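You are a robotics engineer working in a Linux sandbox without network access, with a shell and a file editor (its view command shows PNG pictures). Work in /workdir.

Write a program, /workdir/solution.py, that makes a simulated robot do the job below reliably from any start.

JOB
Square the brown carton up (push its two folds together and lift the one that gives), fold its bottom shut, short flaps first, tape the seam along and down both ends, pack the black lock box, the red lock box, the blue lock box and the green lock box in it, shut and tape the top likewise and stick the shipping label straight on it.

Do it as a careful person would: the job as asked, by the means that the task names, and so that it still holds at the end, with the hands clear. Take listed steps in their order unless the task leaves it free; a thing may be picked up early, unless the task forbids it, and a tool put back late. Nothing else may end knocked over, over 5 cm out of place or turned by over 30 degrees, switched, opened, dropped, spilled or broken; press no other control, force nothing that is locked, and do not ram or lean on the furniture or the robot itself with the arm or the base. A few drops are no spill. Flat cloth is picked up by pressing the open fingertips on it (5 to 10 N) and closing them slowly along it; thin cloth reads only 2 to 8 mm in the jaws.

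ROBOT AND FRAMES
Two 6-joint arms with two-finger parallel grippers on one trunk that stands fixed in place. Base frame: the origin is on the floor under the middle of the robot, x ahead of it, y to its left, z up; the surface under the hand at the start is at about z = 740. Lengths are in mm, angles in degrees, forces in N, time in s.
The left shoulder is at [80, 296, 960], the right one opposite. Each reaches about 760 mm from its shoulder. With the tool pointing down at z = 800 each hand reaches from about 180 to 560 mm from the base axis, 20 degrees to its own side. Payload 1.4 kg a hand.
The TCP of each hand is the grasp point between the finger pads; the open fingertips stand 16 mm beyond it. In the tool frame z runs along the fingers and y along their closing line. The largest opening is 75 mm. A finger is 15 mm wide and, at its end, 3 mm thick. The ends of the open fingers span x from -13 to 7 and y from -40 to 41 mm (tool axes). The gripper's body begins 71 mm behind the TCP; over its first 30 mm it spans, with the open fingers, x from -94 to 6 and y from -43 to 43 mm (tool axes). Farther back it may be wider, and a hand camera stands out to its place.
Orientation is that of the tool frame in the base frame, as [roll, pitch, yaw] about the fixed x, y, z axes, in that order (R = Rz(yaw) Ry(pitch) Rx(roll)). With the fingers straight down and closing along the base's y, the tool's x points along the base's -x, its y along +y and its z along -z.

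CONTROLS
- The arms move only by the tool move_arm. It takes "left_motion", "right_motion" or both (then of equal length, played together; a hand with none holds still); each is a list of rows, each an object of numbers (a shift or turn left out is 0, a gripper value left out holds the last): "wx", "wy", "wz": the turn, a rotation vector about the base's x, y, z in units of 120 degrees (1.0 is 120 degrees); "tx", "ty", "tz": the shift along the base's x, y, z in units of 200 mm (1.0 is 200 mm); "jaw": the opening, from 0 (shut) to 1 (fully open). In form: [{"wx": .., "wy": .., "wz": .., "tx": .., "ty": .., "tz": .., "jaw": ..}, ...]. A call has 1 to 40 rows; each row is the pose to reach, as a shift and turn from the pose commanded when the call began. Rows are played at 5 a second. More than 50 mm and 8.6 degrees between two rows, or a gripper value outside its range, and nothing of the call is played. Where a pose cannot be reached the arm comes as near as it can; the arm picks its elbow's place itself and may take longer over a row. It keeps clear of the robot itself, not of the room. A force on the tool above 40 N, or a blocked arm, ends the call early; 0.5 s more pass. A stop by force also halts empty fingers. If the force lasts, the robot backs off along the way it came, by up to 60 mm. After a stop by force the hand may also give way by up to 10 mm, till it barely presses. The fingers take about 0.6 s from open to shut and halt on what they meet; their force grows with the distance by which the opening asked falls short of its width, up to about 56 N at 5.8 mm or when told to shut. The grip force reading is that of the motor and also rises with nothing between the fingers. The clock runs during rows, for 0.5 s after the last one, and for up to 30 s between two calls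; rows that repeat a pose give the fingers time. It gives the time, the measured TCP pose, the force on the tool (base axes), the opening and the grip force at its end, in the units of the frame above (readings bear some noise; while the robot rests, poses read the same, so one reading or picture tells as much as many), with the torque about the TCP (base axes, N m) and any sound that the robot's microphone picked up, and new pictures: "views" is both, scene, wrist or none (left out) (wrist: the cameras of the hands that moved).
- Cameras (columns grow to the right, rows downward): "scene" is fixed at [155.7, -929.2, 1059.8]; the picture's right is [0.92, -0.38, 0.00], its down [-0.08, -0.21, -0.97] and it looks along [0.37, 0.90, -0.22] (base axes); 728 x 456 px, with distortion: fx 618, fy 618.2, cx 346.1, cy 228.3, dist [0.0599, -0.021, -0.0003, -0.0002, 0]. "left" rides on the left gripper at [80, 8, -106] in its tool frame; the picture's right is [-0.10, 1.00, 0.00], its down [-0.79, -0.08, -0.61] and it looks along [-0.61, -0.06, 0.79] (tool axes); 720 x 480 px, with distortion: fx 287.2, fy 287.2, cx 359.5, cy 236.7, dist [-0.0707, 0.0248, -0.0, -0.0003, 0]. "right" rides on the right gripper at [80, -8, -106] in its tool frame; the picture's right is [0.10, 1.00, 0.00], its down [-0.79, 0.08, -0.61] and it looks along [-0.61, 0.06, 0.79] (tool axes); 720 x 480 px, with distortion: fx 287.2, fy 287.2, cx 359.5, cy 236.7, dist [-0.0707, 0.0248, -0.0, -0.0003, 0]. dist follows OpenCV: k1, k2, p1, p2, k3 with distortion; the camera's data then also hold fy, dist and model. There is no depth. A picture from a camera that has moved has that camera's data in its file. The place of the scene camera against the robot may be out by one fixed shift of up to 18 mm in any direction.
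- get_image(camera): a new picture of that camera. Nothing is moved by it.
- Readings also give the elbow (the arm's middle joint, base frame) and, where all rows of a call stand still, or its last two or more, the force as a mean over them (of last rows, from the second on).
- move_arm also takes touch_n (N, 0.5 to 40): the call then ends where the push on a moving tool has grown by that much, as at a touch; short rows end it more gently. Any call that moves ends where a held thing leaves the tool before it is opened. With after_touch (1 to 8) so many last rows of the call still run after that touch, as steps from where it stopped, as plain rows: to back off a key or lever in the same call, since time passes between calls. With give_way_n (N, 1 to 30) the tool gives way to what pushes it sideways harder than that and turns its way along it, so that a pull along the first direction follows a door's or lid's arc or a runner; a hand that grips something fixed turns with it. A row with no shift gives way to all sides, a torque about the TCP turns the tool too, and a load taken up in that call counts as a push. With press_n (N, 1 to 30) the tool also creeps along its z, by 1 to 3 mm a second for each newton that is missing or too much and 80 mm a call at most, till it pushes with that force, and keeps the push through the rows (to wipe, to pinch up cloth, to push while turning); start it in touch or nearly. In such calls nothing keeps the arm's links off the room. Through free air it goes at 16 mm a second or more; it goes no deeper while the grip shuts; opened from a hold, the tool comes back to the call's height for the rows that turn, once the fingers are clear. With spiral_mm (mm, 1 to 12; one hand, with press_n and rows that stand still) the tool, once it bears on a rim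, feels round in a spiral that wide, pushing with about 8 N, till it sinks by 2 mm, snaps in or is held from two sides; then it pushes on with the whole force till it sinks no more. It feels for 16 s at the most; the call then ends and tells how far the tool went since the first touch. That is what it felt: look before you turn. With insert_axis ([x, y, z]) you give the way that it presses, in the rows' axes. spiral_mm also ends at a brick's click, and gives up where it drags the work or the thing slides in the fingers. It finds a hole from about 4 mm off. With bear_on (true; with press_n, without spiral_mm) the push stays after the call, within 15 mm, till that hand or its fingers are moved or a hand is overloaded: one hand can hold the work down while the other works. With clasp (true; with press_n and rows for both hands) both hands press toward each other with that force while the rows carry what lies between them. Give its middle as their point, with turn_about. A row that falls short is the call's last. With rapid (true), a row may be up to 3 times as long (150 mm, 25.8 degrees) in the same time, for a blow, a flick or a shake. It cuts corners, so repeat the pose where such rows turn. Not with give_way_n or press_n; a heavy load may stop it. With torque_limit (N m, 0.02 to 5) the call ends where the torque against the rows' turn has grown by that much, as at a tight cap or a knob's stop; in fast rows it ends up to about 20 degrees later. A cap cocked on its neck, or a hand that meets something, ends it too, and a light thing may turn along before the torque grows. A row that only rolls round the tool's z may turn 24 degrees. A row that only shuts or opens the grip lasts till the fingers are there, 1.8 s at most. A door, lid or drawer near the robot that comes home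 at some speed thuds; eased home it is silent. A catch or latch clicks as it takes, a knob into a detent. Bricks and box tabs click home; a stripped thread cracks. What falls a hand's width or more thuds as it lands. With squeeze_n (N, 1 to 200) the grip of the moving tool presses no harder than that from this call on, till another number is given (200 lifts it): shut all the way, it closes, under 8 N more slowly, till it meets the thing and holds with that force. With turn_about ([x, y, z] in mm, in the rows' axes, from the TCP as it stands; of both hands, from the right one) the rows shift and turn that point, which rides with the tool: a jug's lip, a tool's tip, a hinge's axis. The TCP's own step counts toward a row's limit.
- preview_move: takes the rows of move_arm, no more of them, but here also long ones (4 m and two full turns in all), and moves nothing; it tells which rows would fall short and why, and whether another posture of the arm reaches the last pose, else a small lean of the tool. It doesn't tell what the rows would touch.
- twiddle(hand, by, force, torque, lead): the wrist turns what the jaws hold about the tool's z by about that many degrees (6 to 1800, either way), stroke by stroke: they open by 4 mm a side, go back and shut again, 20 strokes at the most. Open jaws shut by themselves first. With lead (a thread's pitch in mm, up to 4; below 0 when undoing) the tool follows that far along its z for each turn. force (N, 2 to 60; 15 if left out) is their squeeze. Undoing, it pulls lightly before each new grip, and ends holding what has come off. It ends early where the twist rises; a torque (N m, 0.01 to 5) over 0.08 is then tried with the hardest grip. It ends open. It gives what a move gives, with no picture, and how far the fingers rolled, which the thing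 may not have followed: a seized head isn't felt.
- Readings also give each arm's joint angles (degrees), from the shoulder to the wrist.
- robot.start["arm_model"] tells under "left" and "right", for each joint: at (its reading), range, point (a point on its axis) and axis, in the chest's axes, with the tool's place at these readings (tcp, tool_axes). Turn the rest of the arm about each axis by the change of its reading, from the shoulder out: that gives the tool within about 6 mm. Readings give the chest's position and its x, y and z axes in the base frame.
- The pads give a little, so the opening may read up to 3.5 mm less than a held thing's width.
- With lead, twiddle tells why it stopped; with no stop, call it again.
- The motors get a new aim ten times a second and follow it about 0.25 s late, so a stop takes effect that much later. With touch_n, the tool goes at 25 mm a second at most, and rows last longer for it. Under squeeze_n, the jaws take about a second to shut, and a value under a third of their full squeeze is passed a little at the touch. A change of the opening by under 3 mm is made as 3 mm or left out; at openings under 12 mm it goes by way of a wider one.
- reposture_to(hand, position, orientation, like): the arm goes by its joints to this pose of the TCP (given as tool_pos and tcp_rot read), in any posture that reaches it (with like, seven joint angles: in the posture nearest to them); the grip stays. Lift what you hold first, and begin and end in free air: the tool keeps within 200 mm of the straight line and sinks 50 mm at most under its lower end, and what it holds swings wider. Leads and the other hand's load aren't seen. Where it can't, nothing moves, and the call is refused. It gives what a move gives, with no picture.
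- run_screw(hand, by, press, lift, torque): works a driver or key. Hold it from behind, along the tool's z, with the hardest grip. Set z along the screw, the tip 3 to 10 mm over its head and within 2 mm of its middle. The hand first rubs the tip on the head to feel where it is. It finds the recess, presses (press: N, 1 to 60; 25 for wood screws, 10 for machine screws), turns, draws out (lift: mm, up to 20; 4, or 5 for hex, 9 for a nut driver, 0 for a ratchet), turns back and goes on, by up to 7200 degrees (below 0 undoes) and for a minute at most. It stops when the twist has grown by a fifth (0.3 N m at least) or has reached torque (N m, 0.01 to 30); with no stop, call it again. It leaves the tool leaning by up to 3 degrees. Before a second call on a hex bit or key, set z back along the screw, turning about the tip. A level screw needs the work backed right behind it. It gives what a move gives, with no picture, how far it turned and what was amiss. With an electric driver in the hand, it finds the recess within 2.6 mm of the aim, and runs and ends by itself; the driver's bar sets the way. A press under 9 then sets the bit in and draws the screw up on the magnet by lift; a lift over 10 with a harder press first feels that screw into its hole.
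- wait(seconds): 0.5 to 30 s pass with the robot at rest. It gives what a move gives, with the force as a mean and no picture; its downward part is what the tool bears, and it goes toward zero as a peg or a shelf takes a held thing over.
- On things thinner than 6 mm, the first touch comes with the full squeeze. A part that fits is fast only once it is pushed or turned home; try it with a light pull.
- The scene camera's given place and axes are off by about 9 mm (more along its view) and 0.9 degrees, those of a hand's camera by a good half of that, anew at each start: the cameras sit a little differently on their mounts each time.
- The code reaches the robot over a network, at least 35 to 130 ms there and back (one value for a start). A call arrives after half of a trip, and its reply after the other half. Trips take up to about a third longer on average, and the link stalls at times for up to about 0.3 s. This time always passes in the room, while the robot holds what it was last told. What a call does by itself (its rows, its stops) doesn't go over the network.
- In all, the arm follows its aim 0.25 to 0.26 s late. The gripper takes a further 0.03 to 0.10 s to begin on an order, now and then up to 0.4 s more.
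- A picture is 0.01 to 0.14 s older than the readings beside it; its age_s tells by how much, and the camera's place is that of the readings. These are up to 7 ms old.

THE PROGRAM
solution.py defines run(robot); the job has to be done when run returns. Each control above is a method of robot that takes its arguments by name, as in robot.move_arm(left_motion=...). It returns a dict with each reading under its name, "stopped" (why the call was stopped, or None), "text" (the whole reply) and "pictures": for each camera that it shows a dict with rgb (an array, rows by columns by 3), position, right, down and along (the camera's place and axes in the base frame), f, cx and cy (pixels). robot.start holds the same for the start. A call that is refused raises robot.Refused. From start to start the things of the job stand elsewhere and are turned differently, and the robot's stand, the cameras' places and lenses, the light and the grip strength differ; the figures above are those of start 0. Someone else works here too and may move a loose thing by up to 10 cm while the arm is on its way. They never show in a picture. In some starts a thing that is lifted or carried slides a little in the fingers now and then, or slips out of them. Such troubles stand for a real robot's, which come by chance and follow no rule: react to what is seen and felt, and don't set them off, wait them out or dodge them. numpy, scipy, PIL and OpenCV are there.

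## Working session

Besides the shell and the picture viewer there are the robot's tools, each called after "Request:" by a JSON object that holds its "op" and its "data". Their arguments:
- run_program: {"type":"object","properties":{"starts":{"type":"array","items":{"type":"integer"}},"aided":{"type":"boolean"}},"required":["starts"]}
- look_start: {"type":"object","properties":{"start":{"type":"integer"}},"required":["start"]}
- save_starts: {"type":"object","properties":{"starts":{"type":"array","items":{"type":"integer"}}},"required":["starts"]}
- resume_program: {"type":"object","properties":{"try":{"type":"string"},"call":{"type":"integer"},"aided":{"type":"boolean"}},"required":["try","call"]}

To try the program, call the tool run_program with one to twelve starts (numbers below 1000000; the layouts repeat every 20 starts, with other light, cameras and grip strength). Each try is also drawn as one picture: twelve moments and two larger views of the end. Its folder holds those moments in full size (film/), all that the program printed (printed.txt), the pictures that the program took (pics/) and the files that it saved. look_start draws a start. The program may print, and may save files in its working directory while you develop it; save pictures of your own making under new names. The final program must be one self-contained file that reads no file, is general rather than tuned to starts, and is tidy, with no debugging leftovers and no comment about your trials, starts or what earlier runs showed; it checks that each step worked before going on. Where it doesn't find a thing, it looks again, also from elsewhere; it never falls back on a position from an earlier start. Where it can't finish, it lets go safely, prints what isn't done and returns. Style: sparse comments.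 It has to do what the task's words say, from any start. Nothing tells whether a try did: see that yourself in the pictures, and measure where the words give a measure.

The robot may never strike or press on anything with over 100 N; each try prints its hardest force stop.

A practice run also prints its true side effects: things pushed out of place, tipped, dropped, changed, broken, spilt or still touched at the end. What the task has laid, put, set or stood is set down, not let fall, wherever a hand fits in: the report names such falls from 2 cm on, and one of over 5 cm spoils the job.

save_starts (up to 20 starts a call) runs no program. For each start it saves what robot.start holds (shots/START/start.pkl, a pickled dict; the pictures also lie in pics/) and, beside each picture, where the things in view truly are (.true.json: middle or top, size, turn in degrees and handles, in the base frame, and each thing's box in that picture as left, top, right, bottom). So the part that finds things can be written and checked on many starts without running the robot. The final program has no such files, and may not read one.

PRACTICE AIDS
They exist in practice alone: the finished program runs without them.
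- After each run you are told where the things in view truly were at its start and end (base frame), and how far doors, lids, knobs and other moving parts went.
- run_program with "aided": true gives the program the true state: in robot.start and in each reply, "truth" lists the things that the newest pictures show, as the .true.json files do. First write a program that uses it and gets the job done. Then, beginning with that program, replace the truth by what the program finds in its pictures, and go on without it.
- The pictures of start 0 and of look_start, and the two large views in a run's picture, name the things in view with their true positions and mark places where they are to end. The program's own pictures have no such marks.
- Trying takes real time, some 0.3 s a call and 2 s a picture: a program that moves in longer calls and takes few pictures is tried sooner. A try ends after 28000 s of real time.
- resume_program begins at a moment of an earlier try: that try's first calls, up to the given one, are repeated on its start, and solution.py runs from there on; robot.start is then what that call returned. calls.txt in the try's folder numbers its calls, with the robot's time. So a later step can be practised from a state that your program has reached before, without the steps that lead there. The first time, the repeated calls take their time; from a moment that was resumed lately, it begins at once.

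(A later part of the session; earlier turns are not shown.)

```bash
cd /workdir/dev; cat job.py pack.py
```

```text
FLAT_PLACE = np.array([465., -90, 0])
TIP_CORNERS = np.array([[x, y, 16.] for x in (-7, 6.5) for y in (-3, 3)])


class Job(Boxes):
    def on_wall(self, angle, x, R):
        """The fingertips under the fold that rises, in the flat carton's frame."""
        angle = np.asarray(angle, float)
        c, s = np.cos(np.radians(angle)), np.sin(np.radians(angle))
        r, out = np.interp(angle, [0, 45, 90, 110], [154.5, 149, 142, 138]), np.interp(angle, [0, 6, 45, 90], [1, 6, 7, 6])
        p = np.stack([0 * c, -109.5 - r * c - out * s, 4 + r * s - out * c], -1)
        return tip_at(p + x * X, turn(X, np.interp(angle, [20, 90], [0, 10])) @ R)

    def plan_square(self, C):
        """A way for the left fingertips in between the layers and a place for the right ones, in the carton's frame."""
        tilt, side, roll, y = combinations([28, 36, 45], np.arange(-50, 31, 10), [90, -90], [10, 40, 70, 95])
        way = np.array([[-136, 0, 40], [-136, 0, 0], [-114, 0, 0], [-112, 0, 3]]) + y[:, None, None] * Y
        pins = tip_at(way, facing(0, tilt, side, roll)[:, None])
        borne = np.flatnonzero(self.on_table(apply(C, way[:, -1])) > 8)
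        bonus = 4 * (roll > 0) - tilt / 10 - np.abs(side + 15) / 8 - np.abs(y - 40) / 30
        left = self.ranked('left', C @ pins[borne], ('carton', 'table'), 0, bonus[borne], count=40)
        tilt, side, yaw, x = combinations([-10, 0, 10, 20, 30, 40], [3, 10], [-30, -15, 0, 15, 30], [-30, -15, 0, 15, 30])
        R = facing(yaw, tilt, side)
        arcs = self.on_wall([0, 10, 30, 60, 90, 115, 135], x[:, None, None], R[:, None])
        arcs[:, 0, 1, 3] -= 6
        right = self.ranked('right', C @ arcs, ('carton', 'table'), 0, -np.abs(yaw) / 6 - np.abs(tilt - 10) / 12 - np.abs(x + 15) / 20, count=40)
        score, i, j = self.pair({'left': C @ pins[borne][:, [3] * 7], 'right': C @ arcs}, {'left': left, 'right': right})
        print('square', placing(C), left[:1], right[:1], score)  # dev
        return (pins[borne[i]], x[j], R[j]) if score > 18 and self.plan_stand(carton_pose(*placing(C) - [6, 0, 0])) else None

    def flat_place(self):
        """A place to which the flat carton can be drawn and where there is room to square it up."""
        C, outline = self.flat, ([-122, -261], [122, 110], ('carton', 'platform'))
        moves = np.transpose(combinations(np.arange(-100, 221, 20), np.arange(-100, 161, 20), np.arange(-40, 41, 10)))
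        goals = pose(apply(C, -75 * Y) + moves * [1, 1, 0], turn(Z, moves[:, 2]) @ C[:3, :3]) @ pose(75 * Y)
        room = self.room_for(goals, *outline)
        cost = norm(moves * [1, 1, 3], axis=1) / 2 + norm((np.array([placing(G) for G in goals]) - FLAT_PLACE) * [1, .7, 2.5], axis=1) - 3 * np.minimum(room, 25)
        usable = (room > 8) & (goals[:, 0, 3] > 430) & (self.on_table(apply(goals, [-122, 40, 0])) > 20)
        least = min(self.room_for(C, *outline) - 2, 8)
        free = (G for G in goals[usable][np.argsort(cost[usable])[:200]] if self.room_for(blend(C, G, np.linspace(0, 1, 8)), *outline).min() > least)
        return next((G for G, attempt in zip(free, range(8)) if self.plan_square(G)), None)

    def slide_flat(self):
        """Moves boxes that are in the way; then fingertips pressed on the flat carton draw it to a better place."""
        zone = block(place(FLAT_PLACE), [-150, -261, 0], [122, 110, 36])
        order, blocks = sorted(COLOURS, key=lambda c: self.box_gap(self.boxes[c], [zone])), self.blocks
        for count in range(5):
            self.blocks = {name: b for name, b in blocks.items() if name not in order[:count]}
            G, self.blocks = self.flat_place(), blocks
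            if G is not None:
                break
        else:
            raise Failed('no room to square the carton up')
        print('clear', order[:count])  # dev
        for colour in order[:count]:
            self.move_box(colour, self.free_places(colour, [block(G, [-190, -270, 0], [130, 150, 36])]))
        self.find_flat()
        C = self.flat
        tilt, way_round, x, y = combinations(np.arange(-20, 31, 10), [0, 30, -30, 60, -60, 90, -90], [-25, 0, 25, 50], [-110, -75, -40])
        holds = tip_at(np.c_[x, y, 0 * x + 8], facing(0, tilt, 0, way_round))
        ways = shifted(blend(C, G, [0, 0, .5, 1, 1]) @ holds[:, None], np.array([50, 0, 0, 0, 50])[:, None] * Z)
        found = [(score, h, i) for h in HANDS for score, i in self.ranked(h, ways, ('carton', 'table'), 70, -np.abs(tilt) / 5 - np.hypot(x, y + 75) / 15, False, count=20)]
        if not found:
            raise Failed('the flat carton is out of reach')
        score, h, i = max(found)
        print('slide', placing(G), h, score, tilt[i], way_round[i], x[i], y[i])  # dev
        self.travel(**{h: ways[i, 0]}, jaw={h: 70})
        self.go(**{h: shifted(ways[i, 1], 3 * Z)}, speed=60)
        self.go(**{h: ways[i, 1]}, rows=4, push={h: -8 * Z})
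        along = unit(ways[i, 3, :3, 3] - ways[i, 1, :3, 3] + 1e-6)
        self.stay(h, push={h: 2 * along - 8 * Z})
        self.go(**{h: ways[i, 2:4]}, speed=40, spin=15, hold=1)
        for pull in (3.5, 5, 6.5, 8):
            self.state(self.arms[h].lag, self.arms[h].exerted())  # dev
            if self.arms[h].lag @ along > 4:
                self.go(**{h: ways[i, 3]}, rows=3, push={h: pull * along - 8 * Z}, hold=1)
        self.stay(h, push={h: 0 * Z})
        self.go(**{h: ways[i, 4]})
        self.put_flat(G)

    def pin_down(self, pin, height):
        """The left fingertips feel for the table, then slide in over the lower layer. False where they have missed it."""
        self.go(left=pin[0], speed=60)
        self.go(left=shifted(pin[1], 5 * Z), speed=50)
        self.go(left=pin[1], rows=4, push={'left': -12 * Z})
        table = self.left.tip[2]
        lift = (np.clip(table - TABLE, -1, 4) + height) * Z
        self.go(left=shifted(pin[1], lift + 4 * Z), rows=3, push={'left': 0 * Z})
        self.go(left=shifted(pin[1], lift), hold=1)
        self.go(left=shifted(pin[2], lift), speed=25)
        self.go(left=pin[3], rows=4, push={'left': -12 * Z})
        print('pin', height, round(table - TABLE, 1), round(self.left.tip[2] - table, 1), apply(inv(self.flat), self.left.tip))  # dev
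        return 1.5 < self.left.tip[2] - table < 7.5

    def raise_walls(self, x, R, toward):
        """Lifts the far fold, over the upright until the walls stay square. False where they do not follow."""
        C, shape, squared = self.flat, carton_shape(True, FLAP), False
        at = lambda *angles: C @ self.on_wall(angles, x, R)
        start = shifted(at(0)[0], -6 * C[:3, 1])
        self.go(right=start, speed=60)
        self.go(right=at(0), speed=10, push={'right': 4 * unit((toward - start[:3, 3]) * [1, 1, 0])})
        self.go(right=at(6, 12, 20, 30), speed=35)
        self.go(right=at(40, 50, 60), speed=60, push={'right': C[:3, 1]})
        self.state()  # dev
        for hold in (55, 90, 120):
            self.go(right=at(*np.linspace(60, 138, 8)[1:]), speed=110, hold=hold, push={'right': -Z})
            self.go(left=self.left.goal, right=at(*np.linspace(138, 60, 8)[1:]), speed=70, hold=2, push={'right': 0 * Z}, views='wrist')
            views = self.seen()
            fits = [shape.fit(views, [*placing(C @ pose(WIDE / 2 * np.sin(np.radians(s)) * Y)), s, 0, 0, 0, 0]) for s in range(-28, 21, 8)]
            p, share, length = max(fits, key=lambda f: f[1] * f[2])
            print('walls', p, share, length, self.wall_angle())  # dev
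            squared = share > .55 and length > 600
            if not squared or p[3] > -2:
                break
        if squared:
            self.shear = p[3]
            self.put_carton(carton_pose(*p[:3]))
        return squared

    def square(self):
        """Holds the lower layer down and lifts the fold that gives."""
        heights = [4.5, 6, 3.5, 7, 5]
        for attempt in range(12):
            if self.carton is not None:
                return self.find_carton()
            plan = self.plan_square(self.flat)
            if plan is None:
                self.slide_flat()
                self.find_flat()
                continue
            pin, x, R = plan
            goals = {'left': self.flat @ shifted(pin[0], 40 * Z), 'right': self.flat @ shifted(self.on_wall(0, x, R), [0, -6, 90])}
            if not self.arrive(goals, self.find_flat, jaw={h: 0 for h in HANDS}):
                continue
            pin = self.flat @ pin
            squared = self.pin_down(pin, heights[0]) and self.raise_walls(x, R, pin[3, :3, 3])
            self.go(left=shifted(pin[3], -70 * pin[3, :3, 2]), right=self.above('right', 40), push={'left': 0 * Z})
            if not squared:
                heights = np.roll(heights, -1)
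                self.find_flat()
        raise Failed('the carton cannot be squared up')

    def on_flap(self, side, angles, along, R, r=62.):
        """Tool poses with the shut fingertips on the outside of a flap."""
        F = self.carton @ flap_pose(side, np.asarray(angles, float))
        return tip_at(apply(F, np.stack(np.broadcast_arrays(6., along, r), -1)), R, [-1.5, 0, 12])

    def plan_stand(self, K, below=FLAP, sag=4.):
        """The carton's way from lying to standing at the work place, the hand for it and that hand's way."""
        goal, t = carton_pose(*placing(self.work), TALL / 2 + below), np.linspace(0, 1, 9)[1:]
        start = bearing(K[:3, 1]) - 90
        y, swing, roll, off = combinations([-50, -25, 0, 25, 50], [-55, -45, -30, -15, 0, 15, 30, 45, 55], [90, -90], [0, -10, -20])
        path = pose(blend(K, goal, t)[:, :3, 3], turn(Z, start + np.interp(t, [.2, 1], [0, wrap(bearing(goal[:3, 0]) - start, 180)])) @ turn(Y, 90 * t - 90))
        path = shifted(path, (TABLE + np.interp(t, [.3, .6], [0, 15]) - apply(path[:, None], outline(below))[..., 2].min(-1))[:, None] * Z)
        end = pose(goal[:3, 3], path[-1:, :3, :3])
        grips = pose(y[:, None] * Y + 54 * Z, turn(X, swing) @ DOWN @ turn(Z, roll))
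        first = K @ pose(flap_pose(0, 0)[:3, 3]) @ pose(54 * Z, turn(-Y, off)) @ pose(-54 * Z) @ grips
        carried = np.r_[path, end, end] @ flap_pose(0, np.r_[np.interp(t, [0, .4], [-12, -sag]), -sag, 0]) @ grips[:, None]
        ways = np.concatenate([(first @ pose(-55 * Z))[:, None], first[:, None], carried, carried[:, -1:] @ pose(-45 * Z)], 1)
        flaps, found = [b for name, b in carton_blocks(K, (0, 0, 0, 0), below).items() if 'flap' in name], []
        for h in HANDS:
            free = np.flatnonzero(np.min([block_gap(*self.arms[h].balls(first, 30), *b) for b in flaps], 0) > 2)
            bonus = (off / 4 - np.abs(y) / 20 - np.abs(swing) / 20)[free]
            found += [(score, h, free[i]) for score, i in self.ranked(h, ways[free], ('carton', *COLOURS), 20, bonus, count=40)]
        score, h, i = max(found, default=(-99, None, 0))
        self.info = round(score, 1), y[i], swing[i], roll[i], off[i]  # dev
        return (path, h, ways[i]) if score > -3 else None

    def stand_up(self):
        """Takes the lying carton by its upper long flap, lets it swing under the hand and stands it at the work place."""
        plan = self.plan_stand(self.carton, self.below)
        if plan is None:
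            return self.shift_carton(self.work @ pose(36 * X))
        path, h, way = plan
        print('stand', h, self.info)  # dev
        self.make_room([block(K, *outline(self.below)[[0, -1]]) for K in path])
        self.park(self.other(h).hand)
        if not self.arrive({h: way[0]}, self.find_carton, jaw={h: 36}):
            return
        self.go(**{h: way[1]}, speed=60)
        self.stay(h, jaw={h: 0}, hold=4, squeeze_n=25)
        if 1 < self.arms[h].width < 6:
            self.put_carton(carton_pose(*placing(self.work), TALL / 2 + self.below), below=self.below)
            self.go(**{h: way[2:-3]}, speed=100, spin=30, hold=3)
            self.go(**{h: way[-3]}, speed=30)
            self.go(**{h: way[-2]}, spin=20, hold=2)
            self.state(self.arms[h].width)  # dev
            if self.arms[h].width < 1:
                raise Failed('the carton has left the fingers')
        self.stay(h, jaw={h: 36}, hold=3)
        self.go(**{h: self.arms[h].goal @ pose(-45 * Z)}, speed=80)
        self.find_carton()

    def clasp(self, path, legs, goal, below, force=11.):
        """Takes the carton's end walls between two fingertips at the first of these frames and carries it through the others, leg by leg."""
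        azimuth, tilt, roll = combinations(np.arange(-60, 61, 15), np.arange(30, 59, 7), np.arange(0, 360, 15))
        ways, ranks, points = {}, {}, {}
        for h, s in SIDE.items():
            R = facing(azimuth - 90 * s, tilt, 0, roll)
            depth = s * R[:, 1] @ TIP_CORNERS.T
            points[h], depth = TIP_CORNERS[depth.argmin(1)], np.sort(depth, 1)
            holds = tip_at(s * LONG / 2 * Y, R, points[h])
            aside = shifted(holds, 25 * s * Y)
            ways[h] = np.concatenate([path @ holds[:, None], path[[0, -1]] @ aside[:, None]], 1)
            body = hand_balls(h, 0)
            off = s * apply(holds[:, None], body[:, :3])[..., 1] - body[:, 3] - LONG / 2
            free = np.flatnonzero((off > .1 * (16 - body[:, 2]) - 4).all(1))
            bonus = 6 * np.minimum(depth[:, 1] - depth[:, 0], 1.5) - np.abs(azimuth) / 20
            ranks[h] = [(score, free[i]) for score, i in self.ranked(h, ways[h][free], ('carton', *self.packed), 0, bonus[free], count=40)]
        score, *chosen = self.pair(ways, ranks)
        if chosen[0] is None:
            raise Failed('no hold to carry the carton by')
        print('lay', score, [(azimuth[i], tilt[i], roll[i]) for i in chosen], [r[0] for r in ranks.values()])  # dev
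        at = lambda k: {h: ways[h][i, k] for h, i in zip(HANDS, chosen)}
        inward = lambda k, n: {h: -n * s * path[k, :3, 1] for h, s in SIDE.items()}
        if not self.arrive(at(-2), self.find_carton, jaw={h: 0 for h in HANDS}):
            return
        for h, i in zip(HANDS, chosen):
            self.arms[h].point = points[h][i]
        self.go(**at(0), speed=25)
        for leg, hold in (([0], 1), *legs):
            self.go(**at(leg), speed=28, spin=12, rows=8, push=inward(leg[-1], force), hold=hold)
            self.state(self.count, self.left.lag, self.right.lag)  # dev
            if abs(norm(self.left.tip - self.right.tip) - LONG) > 18:
                raise Failed('the carton has left the fingertips')
        self.go(**at(len(path) - 1), rows=6, push=inward(-1, 0))
        self.go(**at(-1), speed=50)
        self.left.point = self.right.point = TIP
        self.put_carton(goal, OPEN if below != self.below else self.flaps.values(), below)
        self.find_carton()

    def shift_carton(self, F):
        """Slides the carton over the table to a place."""
        height = max(self.carton[2, 3], TABLE + 70)
        start = place(self.carton_place)
        self.make_room([self.zone])
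        self.clasp(shifted(blend(start, F, [0, .5, 1]), (height - TABLE) * Z), [([1, 2], 2)], F @ inv(start) @ self.carton, self.below)

    def lay_down(self, pivot=-40.):
        """Lifts the standing carton off its middle, so that it swings over, and lays it down with its open end near."""
        goal = carton_pose(*placing(self.work @ pose(36 * X)))
        path = blend(self.carton @ pose(pivot * X), goal @ pose(-pivot * X, turn(Y, 90)), [0, .3, .4, 1, 1])
        path[1:-1, 2, 3] = TABLE + np.array([156, 178, 134])
        self.make_room([self.zone])
        self.clasp(path, [([1, 2], 8), ([3, 4], 0)], goal, 2)

    def set_up(self):
        """Brings the carton to stand at the work place, with the end that is to be worked on up."""
        for attempt in range(8):
            if self.lying:
                self.stand_up()
            elif self.taped and self.below == FLAP:
                self.lay_down()
            elif not near(place(self.carton_place), self.work, 45, 12):
                self.shift_carton(self.work)
            else:
                return
        raise Failed('the carton does not stand in its place')


SLOTS = ((False, 1), (False, -1), (True, 1), (True, -1))


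class PackJob(FoldJob):
    def inside(self, x, y, z, tilt, yaw):
        """A box in the carton, by its middle and that middle's height over the floor."""
        x, y, z, tilt, yaw = np.broadcast_arrays(x, y, z + FLOOR - TALL / 2 - self.below, tilt, yaw)
        return self.carton @ pose(np.stack([x, y, z], -1), turn(-Y, tilt) @ turn(Z, yaw)) @ pose(-18 * Z)

    def in_carton(self, B):
        return apply(inv(self.carton), apply(B, 18 * Z))

    def slot_ways(self, slot, grips):
        """For each grip, the best way of lowering a box into a corner of the carton: score, grip, the box's way and the least gap on it."""
        (far, end), arm = slot, self.right
        x, y, tilt, way_round, layer = (a[:, None] for a in combinations(
            [22, 28, 34] if far else [-18, -12, -6], [54] if end > 0 else np.arange(-60, -46, 3), [10, 15, 20] if far else [-4, 0, 4], [90, -90], [0, 37]))
        share, heights = np.array([0, .35, .75, 1, 1]), np.array([195, 145, 100, 62, 21]) + layer * np.array([0, 0, 0, .4, 1])
        B = self.inside(x * share, y * (.6 + .4 * share), heights + np.abs(tilt) / 2, 15 + (tilt - 15) * np.minimum(1.6 * share, 1), way_round)
        walls = [b for name, b in self.blocks.items() if name.startswith(('carton wall', 'carton flap', *self.packed))]
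        loose = self.box_gap(B, walls).min(1)
        usable = (layer[:, 0] > 0) == (loose[layer[:, 0] == 0].max() < -3)
        others = tuple(name for name in self.blocks if not name.startswith(('carton wall', 'carton flap', 'leaflet', *self.packed)))
        found = []
        for grip in grips:
            room = arm.room(B @ grip).min(1)
            i = np.flatnonzero((room > 1) & usable)
            if len(i):
                with arm.supposing(held=NOTHING):
                    gap = self.clearance('right', B[i] @ grip, others, 63, True).min(1)
                score = np.minimum(gap, 7) + np.minimum(loose[i], 7) + np.minimum(room[i], 8) / 2 - np.abs(tilt[i, 0]) / 10 - x[i, 0] * (not far) / 8
                k = score.argmax()
                found.append((score[k], grip, B[i[k]], min(gap[k], loose[i[k]])))
                self.info = np.array([gap[k], loose[i[k]], room[i[k]], x[i[k], 0], y[i[k], 0], tilt[i[k], 0], way_round[i[k], 0], layer[i[k], 0]])  # dev
        if not found:
            raise Failed('no way into the carton')
        return sorted(found, key=lambda f: -f[0])

    def draw_near(self, colour):
        """The shut fingers draw a box to the near wall."""
        x, y, z = self.in_carton(self.boxes[colour])
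        tilt, lean, off, way_round = (a[:, None] for a in combinations([0, 4, 8, 12], np.arange(0, 25, 4), np.arange(-20, 21, 5), [90, -90]))
        tips = np.stack(np.broadcast_arrays([x + 20, x + 42, x + 42, -16, -6, -6], (y + off) * [.6, 1, 1, 1, 1, .6], z + np.array([150, 40, 6, 6, 40, 150])), -1)
        ways = self.carton @ tip_at(tips, turn(-Y, np.maximum(tilt, [8, 0, 0, 0, 0, 0])) @ turn(Z, way_round) @ turn(-Y, lean) @ axes(-Z, x=X))
        gap = self.clearance('right', ways, ('carton inside', colour), 0, True).min(1)
        aside = np.maximum(np.abs(off - way_round / 15) - 8, 0)[:, 0]
        i = np.argmax(np.where(self.right.room(ways).min(1) > 1, np.minimum(gap, 6) - aside / 2, -99))
        print('draw', gap[i], [a[i, 0] for a in (tilt, lean, off, way_round)])  # dev
        if not self.arrive({'right': ways[i, 0]}, self.find_carton, jaw={'right': 0}):
            return
        self.go(right=ways[i, 1:3], speed=90, hold=1)
        if norm(self.right.lag) < 12:
            self.go(right=ways[i, 3], speed=35, push={'right': -self.carton[:3, 0]}, hold=2)
            self.state('drawn', apply(inv(self.carton), self.right.tip), self.right.exerted())  # dev
            self.go(right=ways[i, 4:], speed=110, push={'right': 0 * Z})
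            self.put_box(colour, self.inside(-45, y, 18, 0, 90))
        else:
            self.go(right=ways[i, 1::-1], speed=110)

    def look_inside(self):
        """Finds the carton and the boxes on its floor anew."""
        self.find_carton()
        K, unseen = self.carton, list(self.packed)
        panels = [(K @ flap_pose(side, 0), K @ flap_pose(side, angle), (LONG if side % 180 == 0 else WIDE) / 2) for side, angle in self.flaps.items()]
        for look in ((250, 85, 0), (260, 75, 50), (260, 75, -50)):
            for view in self.watch(apply(K, -10 * Z), ('right',), *look) if unseen else ():
                view.hide(pose(), [np.r_[apply(W, [[0, -a, -TALL], [0, a, -TALL]]), apply(F, [[0, -a, FLAP], [0, a, FLAP]])]
                                   for W, F, a in panels if apply(inv(W), view.T[:3, 3])[0] > 0], 3)
                for colour in list(unseen):
                    others = [self.boxes[c][:2, 3] for c in self.packed if c != colour]
                    right = lambda p: all(norm(p[:2] - q) > 48 for q in others) and (np.abs(self.in_carton(place(p))[:2]) < [55, 85]).all()
                    p = PACKED_TOP.spot([view], placing(self.boxes[colour]), (.75, 100), 60, np.arange(-45, 46, 7.5), right)
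                    print('   inside', self.count, colour, [(round(f[1], 2), round(f[2])) for f in PACKED_TOP.fits])  # dev
                    if p is not None:
                        self.put_box(colour, place(p, TABLE + FLOOR))
                        unseen.remove(colour)
        self.show_packed()  # dev
        print('unseen', unseen)  # dev

    def pack_box(self, colour, slot):
        lean, offset = combinations([16, 20, 24], [-28, -20, -12, -4, 4])
        for attempt in range(8):
            self.set_up()
            options = [(o[0] - abs(apply(o[1], TIP)[0]) / 30, o[1]) for o in self.slot_ways(slot, box_grip(lean, offset, 0, 16))]
            score, grips = map(np.array, zip(*sorted((o for o in options if o[0] > max(o[0] for o in options) - 1.5), key=lambda o: -o[0])))
            both = (pose(R=turn(Z, [0, 180.]))[:, None] @ grips).reshape(-1, 4, 4)
            found = self.ranked('right', over(self.boxes[colour] @ both), (colour, 'table'), 75, np.tile(score, 2), most=10)
            if not found:
                self.move_box(colour, self.free_places(colour, [block(self.carton, *outline(self.below)[[0, -1]])], grips[0]))
                continue
            twin, i = divmod(found[0][1], len(grips))
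            self.put_box(colour, self.boxes[colour] @ pose(R=turn(Z, 180. * twin)))
            self.park('left')
            if self.take_box('right', colour, grips[i]):
                if self.enter(slot, -2 - 3 * attempt):
                    return
                self.set_box('right', self.boxes[colour])
        raise Failed(f'the {colour} box cannot be packed')

    def enter(self, slot, least):
        """Lowers the box in the hand into the carton. False where there is no way in as it sits in the fingers."""
        for attempt in range(5):
            score, grip, way, gap = self.slot_ways(slot, [self.grip])[0]
            print('slot', self.carrying, round(score, 1), self.info, apply(grip, TIP), rotvec(grip[:3, :3] @ axes(-Z, x=X).T))  # dev
            if gap < least:
                return False
            there = self.arrive({'right': way[0] @ grip}, self.find_carton)
            self.check_box('right')
            if there and near(grip, self.grip, 3, 3):
                way = way @ self.grip
                self.go(right=way[1:4], speed=70, spin=25)
                if norm(self.right.lag) < 12:
                    self.leave_box(way)
                    return True
                self.go(right=way[2::-1], speed=70, spin=25)
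                self.inspect_carton()
        return False

    def leave_box(self, way):
        colour = self.carrying
        self.go(right=way[4], speed=40, hold=1)
        self.show_box('right', colour)  # dev
        B = self.right.now @ inv(self.grip)
        self.release('right', 63)
        self.put_box(colour, place([*apply(B, 18 * Z)[:2], bearing(B[:3, 0])], TABLE + FLOOR))
        self.packed.append(colour)
        self.go(right=way[3::-1], speed=110)

    def seek_box(self, colour):
        """Finds a box that has left the fingers, on the table or in the carton."""
        with suppress(Failed):
            self.find_box(colour)
        if self.taped and (np.abs(self.in_carton(self.boxes[colour])[:2]) < [WIDE / 2, LONG / 2]).all():
            self.packed.append(colour)
            self.look_inside()

    def pack(self):
        for colour, (far, end) in zip(COLOURS, SLOTS):
            if colour not in self.packed:
                self.pack_box(colour, (far, end))
                if far:
                    self.look_inside()
            for attempt in range(3):
                if not far and len(self.packed) < 3 and -36 < self.in_carton(self.boxes[colour])[0] < 20:
                    self.draw_near(colour)
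                    self.look_inside()
```

```bash
cd /workdir/dev; cat gun.py fold.py
```

```text
ROLLER, GUN_MASS = np.array([148., -53.5, 30.]), .44
TAPE_DEPTH = 62
WORK_GRIP = pose([-47, -19, 24], facing(0, 25, 0, 180))
GUN_BALLS = np.array([[35 + 38 * np.cos(a), 7 + 38 * np.sin(a), z, 18] for a in np.arange(0, 6.2, .63) for z in (17, 43)] +
                     [[x, -19, 29, 20] for x in (-135, -105, -75, -45)] +
                     [[x, y, z, 13] for x, y in ((148, -53.5), (126, -37), (104, -25)) for z in (13, 30, 47)])


def gun_on(S, along, up, lean):
    """The gun with its roller's axle at a place over the seam S, leaning forward from the upright."""
    along, up, lean = np.broadcast_arrays(along, up, np.asarray(lean, float))
    return S @ pose(np.stack([along, 0 * along, up], -1), turn(Y, lean) @ np.array([[0, -1, 0], [0, 0, 1], [-1, 0, 0.]])) @ pose(-ROLLER)


def gun_ways(F, grip):
    T = F @ grip
    return np.stack([T @ pose(-65 * Z), T, shifted(T, 35 * Z)], -3)


class GunJob(Job):
    gun_used = False

    def hold_gun(self, grip):
        self.grip, self.carrying, arm = grip, 'gun', self.right
        arm.hold(grip, GUN_BALLS, [20, -8, 28], GUN_MASS)
        arm.point = apply(inv(grip), ROLLER)

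    def take_gun(self, grip):
        """False where the gun is no longer where it was, or is missed."""
        there = self.arrive({'right': gun_ways(self.gun, grip)[0]}, self.find_gun, jaw={'right': 50})
        self.home = self.home if self.gun_used else self.gun
        if not there:
            return False
        way = gun_ways(self.gun, grip)
        self.go(right=way[1], speed=70, hold=1)
        self.stay('right', jaw={'right': 0}, hold=4)
        if not 18 < self.right.width < 26:
            self.stay('right', jaw={'right': 50}, hold=2)
            self.go(right=way[0], speed=100)
            return False
        self.hold_gun(grip)
        self.gun_used = True
        self.blocks = {name: b for name, b in self.blocks.items() if not name.startswith('gun')}
        self.go(right=way[2], speed=60, hold=1, views='wrist')
        self.check_gun()
        return True

    def check_gun(self):
        """Looks how the gun sits in the fingers."""
        arm = self.right
        if arm.width < 15:
            raise Failed('the tape gun has left the fingers')
        F, slips = arm.now @ inv(self.grip), [[x, 0, 0, 0, pitch, 0] for x in (0, -12, 12) for pitch in (0, 10)]
        seen, share, length = GUN.carried(self.seen(False), F, [8, 1, 4, 1, 5, 1], slips)
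        print('   in hand gun', (inv(F) @ seen)[:3, 3], rotvec((inv(F) @ seen)[:3, :3]), round(share, 2), round(length))  # dev
        self.show_gun()  # dev
        if share > .65 and length > 200 and not near(F @ pose(40 * Z), seen @ pose(40 * Z), 10, 8):
            self.hold_gun(inv(seen) @ arm.now)

    def lay_gun(self, F):
        self.travel(right=gun_ways(F, self.grip)[2], hold=1, views='wrist')
        self.check_gun()
        way = gun_ways(F, self.grip)
        self.go(right=way[1], speed=40)
        self.release('right', 50)
        self.put_gun(F)
        self.go(right=way[0], speed=100)
        self.find_gun()

    def gun_places(self):
        """Places at which the gun is out of the way and can be taken for work, best first."""
        x, y, yaw = combinations(np.arange(100, 561, 20), np.arange(-680, -329, 20), np.arange(-60, 121, 10))
        F = pose(np.c_[x, y, 0 * x + TABLE], turn(Z, yaw))
        P = apply(F[:, None], GUN_BALLS[::2, :3])
        room = np.min([block_gap(P, 18, *b) for name, b in {**self.blocks, 'zone': self.zone}.items() if not name.startswith(('gun', 'table'))], 0)
        usable = (room > 20) & (self.on_table(P[:, :10]).min(1) > 20) & (self.on_table(P).min(1) > -30)
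        F, bonus = F[usable], np.minimum(room, 70)[usable] / 10 - norm(F[usable, :3, 3] - self.home[:3, 3], axis=1) / 60
        return F[[i for score, i in self.ranked('right', gun_ways(F, WORK_GRIP), ('gun', 'table'), 50, bonus)]]

    def move_gun(self, places):
        x, tilt, roll = np.transpose([(-70, 0, 0), (-66, 15, 0), (-64, 30, 0), (-47, 25, 180), (-47, 10, 180), (-47, -5, 180), (-50, -20, 180)])
        grips = pose(np.c_[x, 0 * x - 19, 0 * x + 24], facing(0, tilt, 0, roll))
        for attempt in range(4):
            found = np.reshape(self.ranked('right', gun_ways(self.gun, grips), ('gun', 'table'), 50, -np.abs(tilt) / 10), (-1, 2))
            k, j = combinations(np.arange(len(found)), np.arange(len(places)))
            score, i = found[k, 0], found[k, 1].astype(int)
            best = len(k) and self.ranked('right', gun_ways(places[j], grips[i]), ('gun', 'table'), 50, score - j / 10, count=20)
            if not best:
                raise Failed('no way to move the tape gun')
            n = best[0][1]
            print('move gun', placing(places[j[n]]), x[i[n]], tilt[i[n]], roll[i[n]], best[0][0])  # dev
            if self.take_gun(grips[i[n]]):
                return self.lay_gun(places[j[n]])
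        raise Failed('the tape gun cannot be taken')

    def ready_gun(self):
        """Turns the gun on the table where the hand cannot take it for work as it lies."""
        found = self.ranked('right', gun_ways(self.gun, WORK_GRIP)[None], ('gun', 'table'), 50)
        if not found or found[0][0] < 4:
            self.move_gun(self.gun_places())

    def return_gun(self):
        x, y, yaw = combinations([0, -12, 12], [0, -12, 12], [0, -10, 10])
        order = np.argsort(np.abs(x) + np.abs(y) + np.abs(yaw))
        for attempt in range(3):
            if near(self.gun, self.home, 25, 15):
                return
            self.move_gun((self.home @ pose(np.c_[x, y, 0 * x], turn(Z, yaw)))[order])
        raise Failed('the tape gun is not back in its place')

    def fetch_gun(self):
        for attempt in range(4):
            self.ready_gun()
            if self.take_gun(WORK_GRIP):
                return
        raise Failed('the tape gun cannot be taken')

    def roll(self, s, z, lean, force, give=0., speed=35, **options):
        """One step of the gun's roller round the carton. Contact shifts the surface's place by up to give, the readings correct the drift."""
        S, force, held = self.seam, np.asarray(force, float), self.left.tip
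        change = np.abs(force - self.right.push @ S[:3, :3]) @ [1, 0, .5]
        self.go(left=self.left.goal, right=gun_on(S @ pose(self.bias + self.trim), s, z, lean) @ self.grip, speed=speed, spin=15, hold=1,
                rows=int(change), push={'right': S[:3, :3] @ force, 'left': -.75 * force[0] * S[:3, 0] - 18 * Z}, **options)
        self.seam = S @ pose((self.left.tip - held) @ S[:3, 0] * X)
        err = apply(inv(self.seam), self.right.tip) - [s, 0, z] - self.bias
        if norm(err) < 25:
            self.bias = np.clip(self.bias + np.clip(err, -give, give) * (force != 0), -10, 10)
            self.trim = np.clip(self.trim - .6 * err * (force == 0), -12, 12)
        self.state(self.count, s, z, round(lean), 'F', self.right.exerted() @ S[:3, :3], 'err', err, 'bias', self.bias, 'trim', self.trim, 'slid', apply(inv(self.carton), self.seam[:3, 3])[1].round(1))  # dev
        self.sounds += [word for word in str(self.reply.get('heard')).split(', ') if word in ('rip', 'snap')]
        return err

    def steady(self, rights):
        """The left fingertips press the carton down beside the seam, clear of these poses of the right hand."""
        along, azimuth, tilt, roll = combinations([75, 92], np.arange(225, 276, 10), [40, 50, 60], np.arange(0, 360, 30))
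        T = tip_at(apply(self.seam, np.c_[along, 0 * along - 53, 0 * along]), facing(azimuth, tilt, 0, roll))
        ways = shifted(T[:, None], np.array([30, 0])[:, None] * Z)
        score, i = np.array(self.ranked('left', ways, 'carton', 0, -tilt / 10, count=400)).T
        i = i.astype(int)
        with self.left.supposing(push=-18 * Z), self.right.supposing(push=0 * Z):
            gap = np.min([self.arm_gap(T[i], right[None], (0, None)) for right in rights], 0)
        k = np.argmax(np.minimum(gap, 20) + score / 3)
        print('steady', gap[k], score[k], along[i[k]], azimuth[i[k]], tilt[i[k]], roll[i[k]])  # dev
        self.go(left=shifted(self.left.goal, 25 * Z), push={'left': 0 * Z}, speed=50)
        self.travel(left=ways[i[k], 0], jaw={'left': 0})
        self.go(left=shifted(T[i[k]], 2 * Z), speed=50)
        self.go(left=T[i[k]], speed=5, push={'left': -14 * Z})
        self.state(self.count, 'steady', self.left.exerted(), apply(inv(self.seam), self.left.tip))  # dev

    def tape(self):
        """Up one end, along the seam and down the other, where leaning back brings the blade onto the tape. False where the strip is not whole."""
        self.seam = self.carton @ pose((TALL / 2 + 2) * Z, turn(Z, 90))
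        self.bias, self.trim, self.sounds = -4.5 * Z, np.zeros(3), []
        self.travel(right=gun_on(self.seam, -160, -55, 0) @ self.grip, hold=1, views='wrist')
        self.check_gun()
        if not near(self.grip, WORK_GRIP, 1, 1):
            raise Failed('the tape gun has slid in the fingers')
        self.roll(-140, -TAPE_DEPTH, 0, 0 * X)
        self.roll(-134, -TAPE_DEPTH, 0, 0 * X)
        self.roll(-127, -TAPE_DEPTH, 0, 1.5 * X, 8)
        for z, give in ((-TAPE_DEPTH, 3), (-45, 1), (-28, 1)):
            self.roll(-125, z, 0, 5.5 * X, give)
        begun, self.sounds = 'rip' in self.sounds, []
        if self.roll(-125, -11, 0, 5.5 * X)[0] < 10:
            self.roll(-126, -10, 1, 0 * X)
            self.roll(-124, 20, 2, 0 * X)
            self.roll(-100, 20, 4, 0 * X)
            self.roll(-98, 13, 5, -2 * Z, 8)
        stops = np.array([-98, -75, -50, -35, -20, 10, 40, 70, 96])
        leans = np.interp(stops, [-100, -20, 100], [5, 10, 39])
        gaps = self.arm_gap(self.left.goal[None], gun_on(self.seam, stops, 12, leans) @ self.grip)
        for k, (s, lean) in enumerate(zip(stops, leans)):
            if k == np.clip(np.argmax(gaps < 8), 3, 5):
                self.steady(gun_on(self.seam @ pose(self.bias + self.trim), [60, 108, 134, 125, 128], [12, 17, 5, -62, -62], [30, 42, 45, 47, 31]) @ self.grip)
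            self.roll(s, 12, lean, -6 * Z, 2)
        self.roll(108, 17, 42, 0 * X)
        self.bias[0] = 0
        for attempt in range(3):
            self.roll(135, 14, 44, 0 * X)
            if self.roll(136, -11, 46, 0 * X)[2] < 10:
                break
            self.seam, self.trim[2] = self.seam @ pose(10 * X), 0
        self.roll(126, -11, 47, -1.5 * X, 8)
        for z in (-11, -28):
            self.roll(125, z, 47, -6 * X, 2)
        whole, self.sounds = begun and 'snap' not in self.sounds and len(self.sounds) > 6, []
        for z in (-45, -TAPE_DEPTH):
            self.roll(125, z, 47, -6 * X, 2)
        whole &= 'rip' in self.sounds
        for s, lean in ((125, 41), (126, 36), (128, 31)):
            self.roll(s, -TAPE_DEPTH, lean, -5 * X)
            if self.sounds[-1:] == ['snap']:
                break
        self.roll(135, -TAPE_DEPTH, lean, 0 * X)
        self.go(right=gun_on(self.seam, [160, 160], [-55, 40], [38, 25]) @ self.grip)
        self.go(left=self.above('left', 30), push={'left': 0 * Z}, speed=60)
        return whole


SHORT_STEPS = np.array([-22, -22, 0, 20, 35, 50, 70, 90, 105, 118])
LONG_STEPS = np.array([-15, -15, 0, 15, 30, 44, 58, 74, 90])
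PINCH_STEPS = np.array([0, 15, 27, 38, 45, 52])
HOLD_STEPS, HOLD_WIDTH = np.array([10, 10, 28, 45, 60, 75, 90]), 40
SPREAD = 70
FOOT = np.array([-52, 0, -16.5])
SHORT_FLAPS = ('carton inside', 'carton flap 090', 'carton flap 270')


class FoldJob(GunJob):
    def set_flaps(self, *flaps):
        self.put_carton(self.carton, flaps, self.below)

    def flap_ways(self, side, angles, along, both=False):
        """Ways of pushing a flap through these angles with the shut fingertips, or both spread along it, and how good each is."""
        inward, sideways, roll, change = combinations(np.arange(-40, 41, 10), [0] if both else np.arange(-45, 46, 15),
                                                      np.arange(0, 360, 180 if both else 30), [0, .5])
        lean = 1 - change[:, None] * np.clip(angles / angles[-1], 0, 1)
        R = turn(Y, inward[:, None] * lean) @ turn(X, sideways[:, None] * lean) @ (DOWN @ turn(Z, roll))[:, None]
        ways = self.on_flap(side, angles, along, self.carton[:3, :3] @ turn(Z, side) @ R)
        ways[:, 0, 2, 3] += 45
        self.info = np.c_[inward, sideways, roll, change]  # dev
        return ways, -np.abs(inward - 25 + angles[2]) / 6 - np.abs(sideways) / 15

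    def foot_ways(self, side):
        """Ways of pressing both short flaps down with the long edge of the fingers, leaving room for one long flap."""
        lean, way_round, skew, x = combinations(np.arange(-40, 41, 10), [90, -90], [-20, -10, 0, 10, 20], [-10, -20, -30])
        R = turn(Y, lean) @ turn(Z, way_round + skew) @ DOWN @ turn(Y, 34)
        feet = self.carton @ pose(R=turn(Z, side)) @ tip_at(x[:, None] * X + (TALL / 2 - 8) * Z, R, FOOT)
        return shifted(feet[:, None], np.array([95, 45, 0, 0, 0, 0, 30, 95])[:, None] * Z), -np.abs(lean) / 10 - np.abs(skew) / 10

    def pinch_ways(self, side):
        """Ways of taking a flap by a corner, turning it inward and letting it go."""
        end, y, swing, roll = combinations([1, -1], [70, 80, 90, 98], np.arange(30, 81, 10), [90, -90])
        grips = pose(np.c_[0 * y, end * y, 0 * y + 56], turn(X, -end * swing) @ DOWN @ turn(Z, roll))
        ways = self.carton @ flap_pose(side, np.maximum(np.r_[0, PINCH_STEPS, PINCH_STEPS[2]], min(self.flaps[side], 45))) @ grips[:, None]
        ways[:, [0, -1]] = ways[:, [0, -1]] @ pose(-65 * Z)
        return ways, -np.abs(y - 80) / 10

    def hold_ways(self, side):
        """Ways of pressing the last flap down and holding both, a finger on either side of the seam."""
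        tilt, way_round, y = combinations(np.arange(20, 61, 5), [90, -90], [40, 50, 60, 70, 80])
        R = self.carton[:3, :3] @ turn(-X, tilt) @ turn(Z, way_round) @ DOWN
        tips = apply(self.carton @ flap_pose(side, HOLD_STEPS), [3.5, 0, 55]) - (HOLD_WIDTH / 2 + 1.5) * self.carton[:3, :3] @ heading(side)
        tips[0, 2] += 45
        self.hinfo = np.c_[tilt, way_round, y]  # dev
        return tip_at(tips + y[:, None, None] * self.carton[:3, 1], R[:, None], [0, 0, 15]), -np.abs(tilt - 45) / 10 - y / 3

    def bear(self, side, angle, force):
        return -force * (self.carton @ flap_pose(side, angle))[:3, 0]

    def plan_short(self):
        ways, ranks = {}, {}
        for h, side in zip(HANDS, (90, 270)):
            ways[h], bonus = self.flap_ways(side, SHORT_STEPS, 0, h == 'left')
            ranks[h] = self.ranked(h, ways[h], SHORT_FLAPS, SPREAD * (h == 'left'), bonus, count=60)
        score, i, j = self.pair(ways, ranks, (SPREAD, 0))
        if i is None:
            raise Failed('no room to fold the short flaps')
        print('short', score)  # dev
        return {'left': ways['left'][i], 'right': ways['right'][j]}

    def fold_short(self):
        """Both short flaps are pushed over at once, so that the forces cancel; spread fingers keep the walls square."""
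        for attempt in range(4):
            self.set_up()
            ways = self.plan_short()
            at = lambda k: {h: ways[h][k] for h in HANDS}
            if self.arrive(at(0), self.find_carton, jaw={'left': SPREAD, 'right': 0}):
                break
        else:
            raise Failed('the carton does not stay in its place')
        self.go(**at(1), speed=80)
        self.go(**at(2), speed=40)
        for k, force in enumerate((4.5, 4.5, 4.5, 3.5, 2.5, 2.5, 2.5), 3):
            push = {h: self.bear(side, SHORT_STEPS[k], force) for h, side in zip(HANDS, (90, 270))}
            self.go(**at(k), speed=45, push=push, hold=1 + 15 * (k == len(SHORT_STEPS) - 1))
            self.state(self.count, SHORT_STEPS[k], self.left.exerted(), self.right.exerted())  # dev
        self.go(**at([8, 7, 6]), speed=70, push={h: 0 * Z for h in HANDS})
        self.go(**{h: self.above(h, 60) for h in HANDS})
        self.set_flaps(0, 70, 0, 70)
        self.find_carton()

    def plan_long(self):
        """The long flap that goes first, the left hand's way with it, and the right hand's way onto the short flaps."""
        options, flaps = [], dict(self.flaps)
        for side in [side for side in (0, 180) if flaps[180 - side] < flaps[side] + 18]:
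            (ways, bonus), (feet, ease) = self.pinch_ways(side), self.foot_ways(side)
            self.set_flaps(-5, 98, -5, 98)
            ranks = {'left': self.ranked('left', ways, ('carton inside', f'carton flap {side:03}'), 4, bonus, most=6, count=80)}
            self.set_flaps(*np.roll([42, 90, -10, 90], side // 90))
            ranks['right'] = self.ranked('right', feet, SHORT_FLAPS, 0, ease, most=8, count=40)
            self.set_flaps(*flaps.values())
            score, i, j = self.pair({'right': feet, 'left': ways[:, [0, 1, 1, 2, 3, 4, 4, 4]]}, ranks)
            if i is not None:
                options.append((score, side, ways[i], feet[j]))
        if not options:
            raise Failed('no room to fold the long flaps')
        print('long', [o[:2] for o in options])  # dev
        return max(options, key=lambda o: o[0])[1:]

    def fold_long(self):
        """The right hand keeps the short flaps down while the left turns a long one over them; then the last one follows."""
        for attempt in range(4):
            self.set_up()
            side, pinch, foot = self.plan_long()
            if self.arrive({'left': pinch[0], 'right': foot[0]}, self.find_carton, jaw={'right': 0, 'left': 30}):
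                break
        else:
            raise Failed('the carton does not stay in its place')
        self.right.point = FOOT
        self.go(left=pinch[1], right=foot[1], speed=60)
        self.go(left=pinch[1], right=foot[2], speed=40, push={'right': -4 * Z}, jaw={'left': 0}, squeeze_n=40, hold=2)
        self.state(self.count, 'foot', self.right.exerted(), self.left.width)  # dev
        self.go(left=pinch[2:5], spin=20, push={'left': -3 * Z}, hold=1)
        if not 1 < self.left.width < 6:
            raise Failed('the first long flap is not in the fingers')
        self.go(right=foot[-1], speed=80, push={'right': 0 * Z})
        self.right.point = TIP
        self.go(left=pinch[5:7], spin=20)
        self.state(self.count, 'turned')  # dev
        self.set_flaps(*np.roll([PINCH_STEPS[-1], 88, 0, 88], side // 90))
        way, hold = self.plan_last(side)
        self.push_last(180 - side, way)
        if not self.taped:
            self.draw_square(180 - side)
        self.go(left=pinch[5:2:-1], spin=25, push={'left': 0 * Z})
        self.stay('left', jaw={'left': 26}, hold=2)
        self.go(left=pinch[7], speed=60)
        self.state(self.count, 'let go')  # dev
        self.set_flaps(*np.roll([28, 90, 90, 90], side // 90))
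        self.hold_shut(side, self.carton @ hold)
        self.go(right=self.above('right', 60), push={'right': 0 * Z})
        self.state(self.count, 'held', self.left.exerted())  # dev

    def plan_last(self, side):
        """In the carton's frame: the right fingertips' way on the flap opposite, and the left ones' way to hold both down."""
        other = 180 - side
        ways, bonus = zip(*[self.flap_ways(other, LONG_STEPS, y * (1 - other / 90)) for y in (-5, -20, -35)])
        ways, bonus = np.concatenate(ways), np.concatenate([b - 2 * k for k, b in enumerate(bonus)])
        ranks = {'right': self.ranked('right', ways, SHORT_FLAPS + (f'carton flap {other:03}', f'carton wall {other}'), 0, bonus, False, 8, 120)}
        holds, bonus = self.hold_ways(side)
        ranks['left'] = self.ranked('left', holds, 'carton', HOLD_WIDTH, bonus)
        score, i, j = self.pair({'left': holds, 'right': ways[:, [-1] * len(HOLD_STEPS)]}, ranks, (HOLD_WIDTH, 0))
        if i is None:
            raise Failed('no room to fold the last flap')
        print('last', score, self.hinfo[i], self.info[j % len(self.info)], j // len(self.info))  # dev
        return inv(self.carton) @ ways[j], inv(self.carton) @ holds[i]

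    def push_last(self, side, way):
        """The fingertips stay a little ahead of the flap and press harder where it lags. The left hand's pinch tells how the carton yields."""
        pinch, force, k = self.left.goal, 7., 3
        grip, across = apply(inv(self.carton), self.left.tip), self.carton[:3, 0] @ self.left.now[:3, :3]
        self.travel(right=self.carton @ way[0])
        self.go(right=self.carton @ way[1], speed=80)
        self.go(right=self.carton @ way[2], speed=40)
        for step in range(12):
            push = self.bear(side, LONG_STEPS[k], force)
            self.go(left=pinch, right=self.carton @ way[k], speed=45, push={'right': push, 'left': -push * [1, 1, 0] - 3 * Z}, hold=1)
            K = place([*self.left.tip[:2], bearing(self.left.now[:3, :3] @ across)], self.carton[2, 3]) @ pose(grip * [-1, -1, 0])
            self.put_carton(K, self.flaps.values(), self.below)
            x, y, z = apply(inv(self.carton @ flap_pose(side, LONG_STEPS[k])), apply(self.right.now, [-1.5, 0, 12]))
            lag = np.degrees(np.arctan2(x - 6, z))
            self.state(self.count, LONG_STEPS[k], 'lag', round(lag), 'r', round(z), round(force, 1), placing(self.carton), self.left.exerted(), self.right.exerted())  # dev
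            force = np.clip(force + lag / 6, 6, 12)
            k += lag < 8
            if k == len(way):
                return self.stay('right', push={'right': -10 * Z})
        raise Failed('the last flap does not fold')

    def draw_square(self, side):
        """The fingertips on the last flap draw its wall along until the corners are square."""
        skew = np.radians(np.clip(self.shear + .5, -1.8, 1.8)) * WIDE * (side / 90 - 1)
        along = np.sign(skew) * self.carton[:3, 1]
        before = (self.right.tip - self.left.tip) @ along
        for step in range(6 * (abs(skew) > 1)):
            self.go(right=shifted(self.right.goal, 4 * along), rows=2, hold=1)
            self.state(self.count, 'draw', round(skew, 1), round((self.right.tip - self.left.tip) @ along - before, 1))  # dev
            if (self.right.tip - self.left.tip) @ along - before > abs(skew):
                break

    def hold_shut(self, side, way):
        self.travel(left=way[0], jaw={'left': HOLD_WIDTH})
        self.go(left=way[1:3], speed=60)
        for k, force in enumerate((3.5, 6, 6.5), 3):
            self.go(left=way[k], speed=45, push={'left': self.bear(side, HOLD_STEPS[k], force)})
            self.state(self.count, self.left.exerted())  # dev
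        self.go(left=way[-1], speed=30, push={'left': -15 * Z}, hold=2)

    def press_shut(self):
        """Presses both long flaps down where they have been folded before."""
        ways, bonus = self.hold_ways(0)
        ways = shifted(ways[:, -1:], np.array([60, 0])[:, None] * Z)
        found = self.ranked('left', ways, 'carton', HOLD_WIDTH, bonus)
        if not found:
            raise Failed('the carton is out of reach')
        self.travel(left=ways[found[0][1], 0], jaw={'left': HOLD_WIDTH})
        self.go(left=ways[found[0][1], 1], speed=30, push={'left': -15 * Z}, hold=2)

    def fold(self):
        """Ends with the left hand holding the upper end shut."""
        if min(self.flaps[0], self.flaps[180]) > 55:
            self.press_shut()
        else:
            if min(self.flaps[90], self.flaps[270]) < 55 and max(self.flaps[0], self.flaps[180]) < 20:
                self.fold_short()
            self.fold_long()
        self.set_flaps(*SHUT)
        self.find_carton(hands=('right',))
        if not self.shut:
            raise Failed('the flaps are not down')
```

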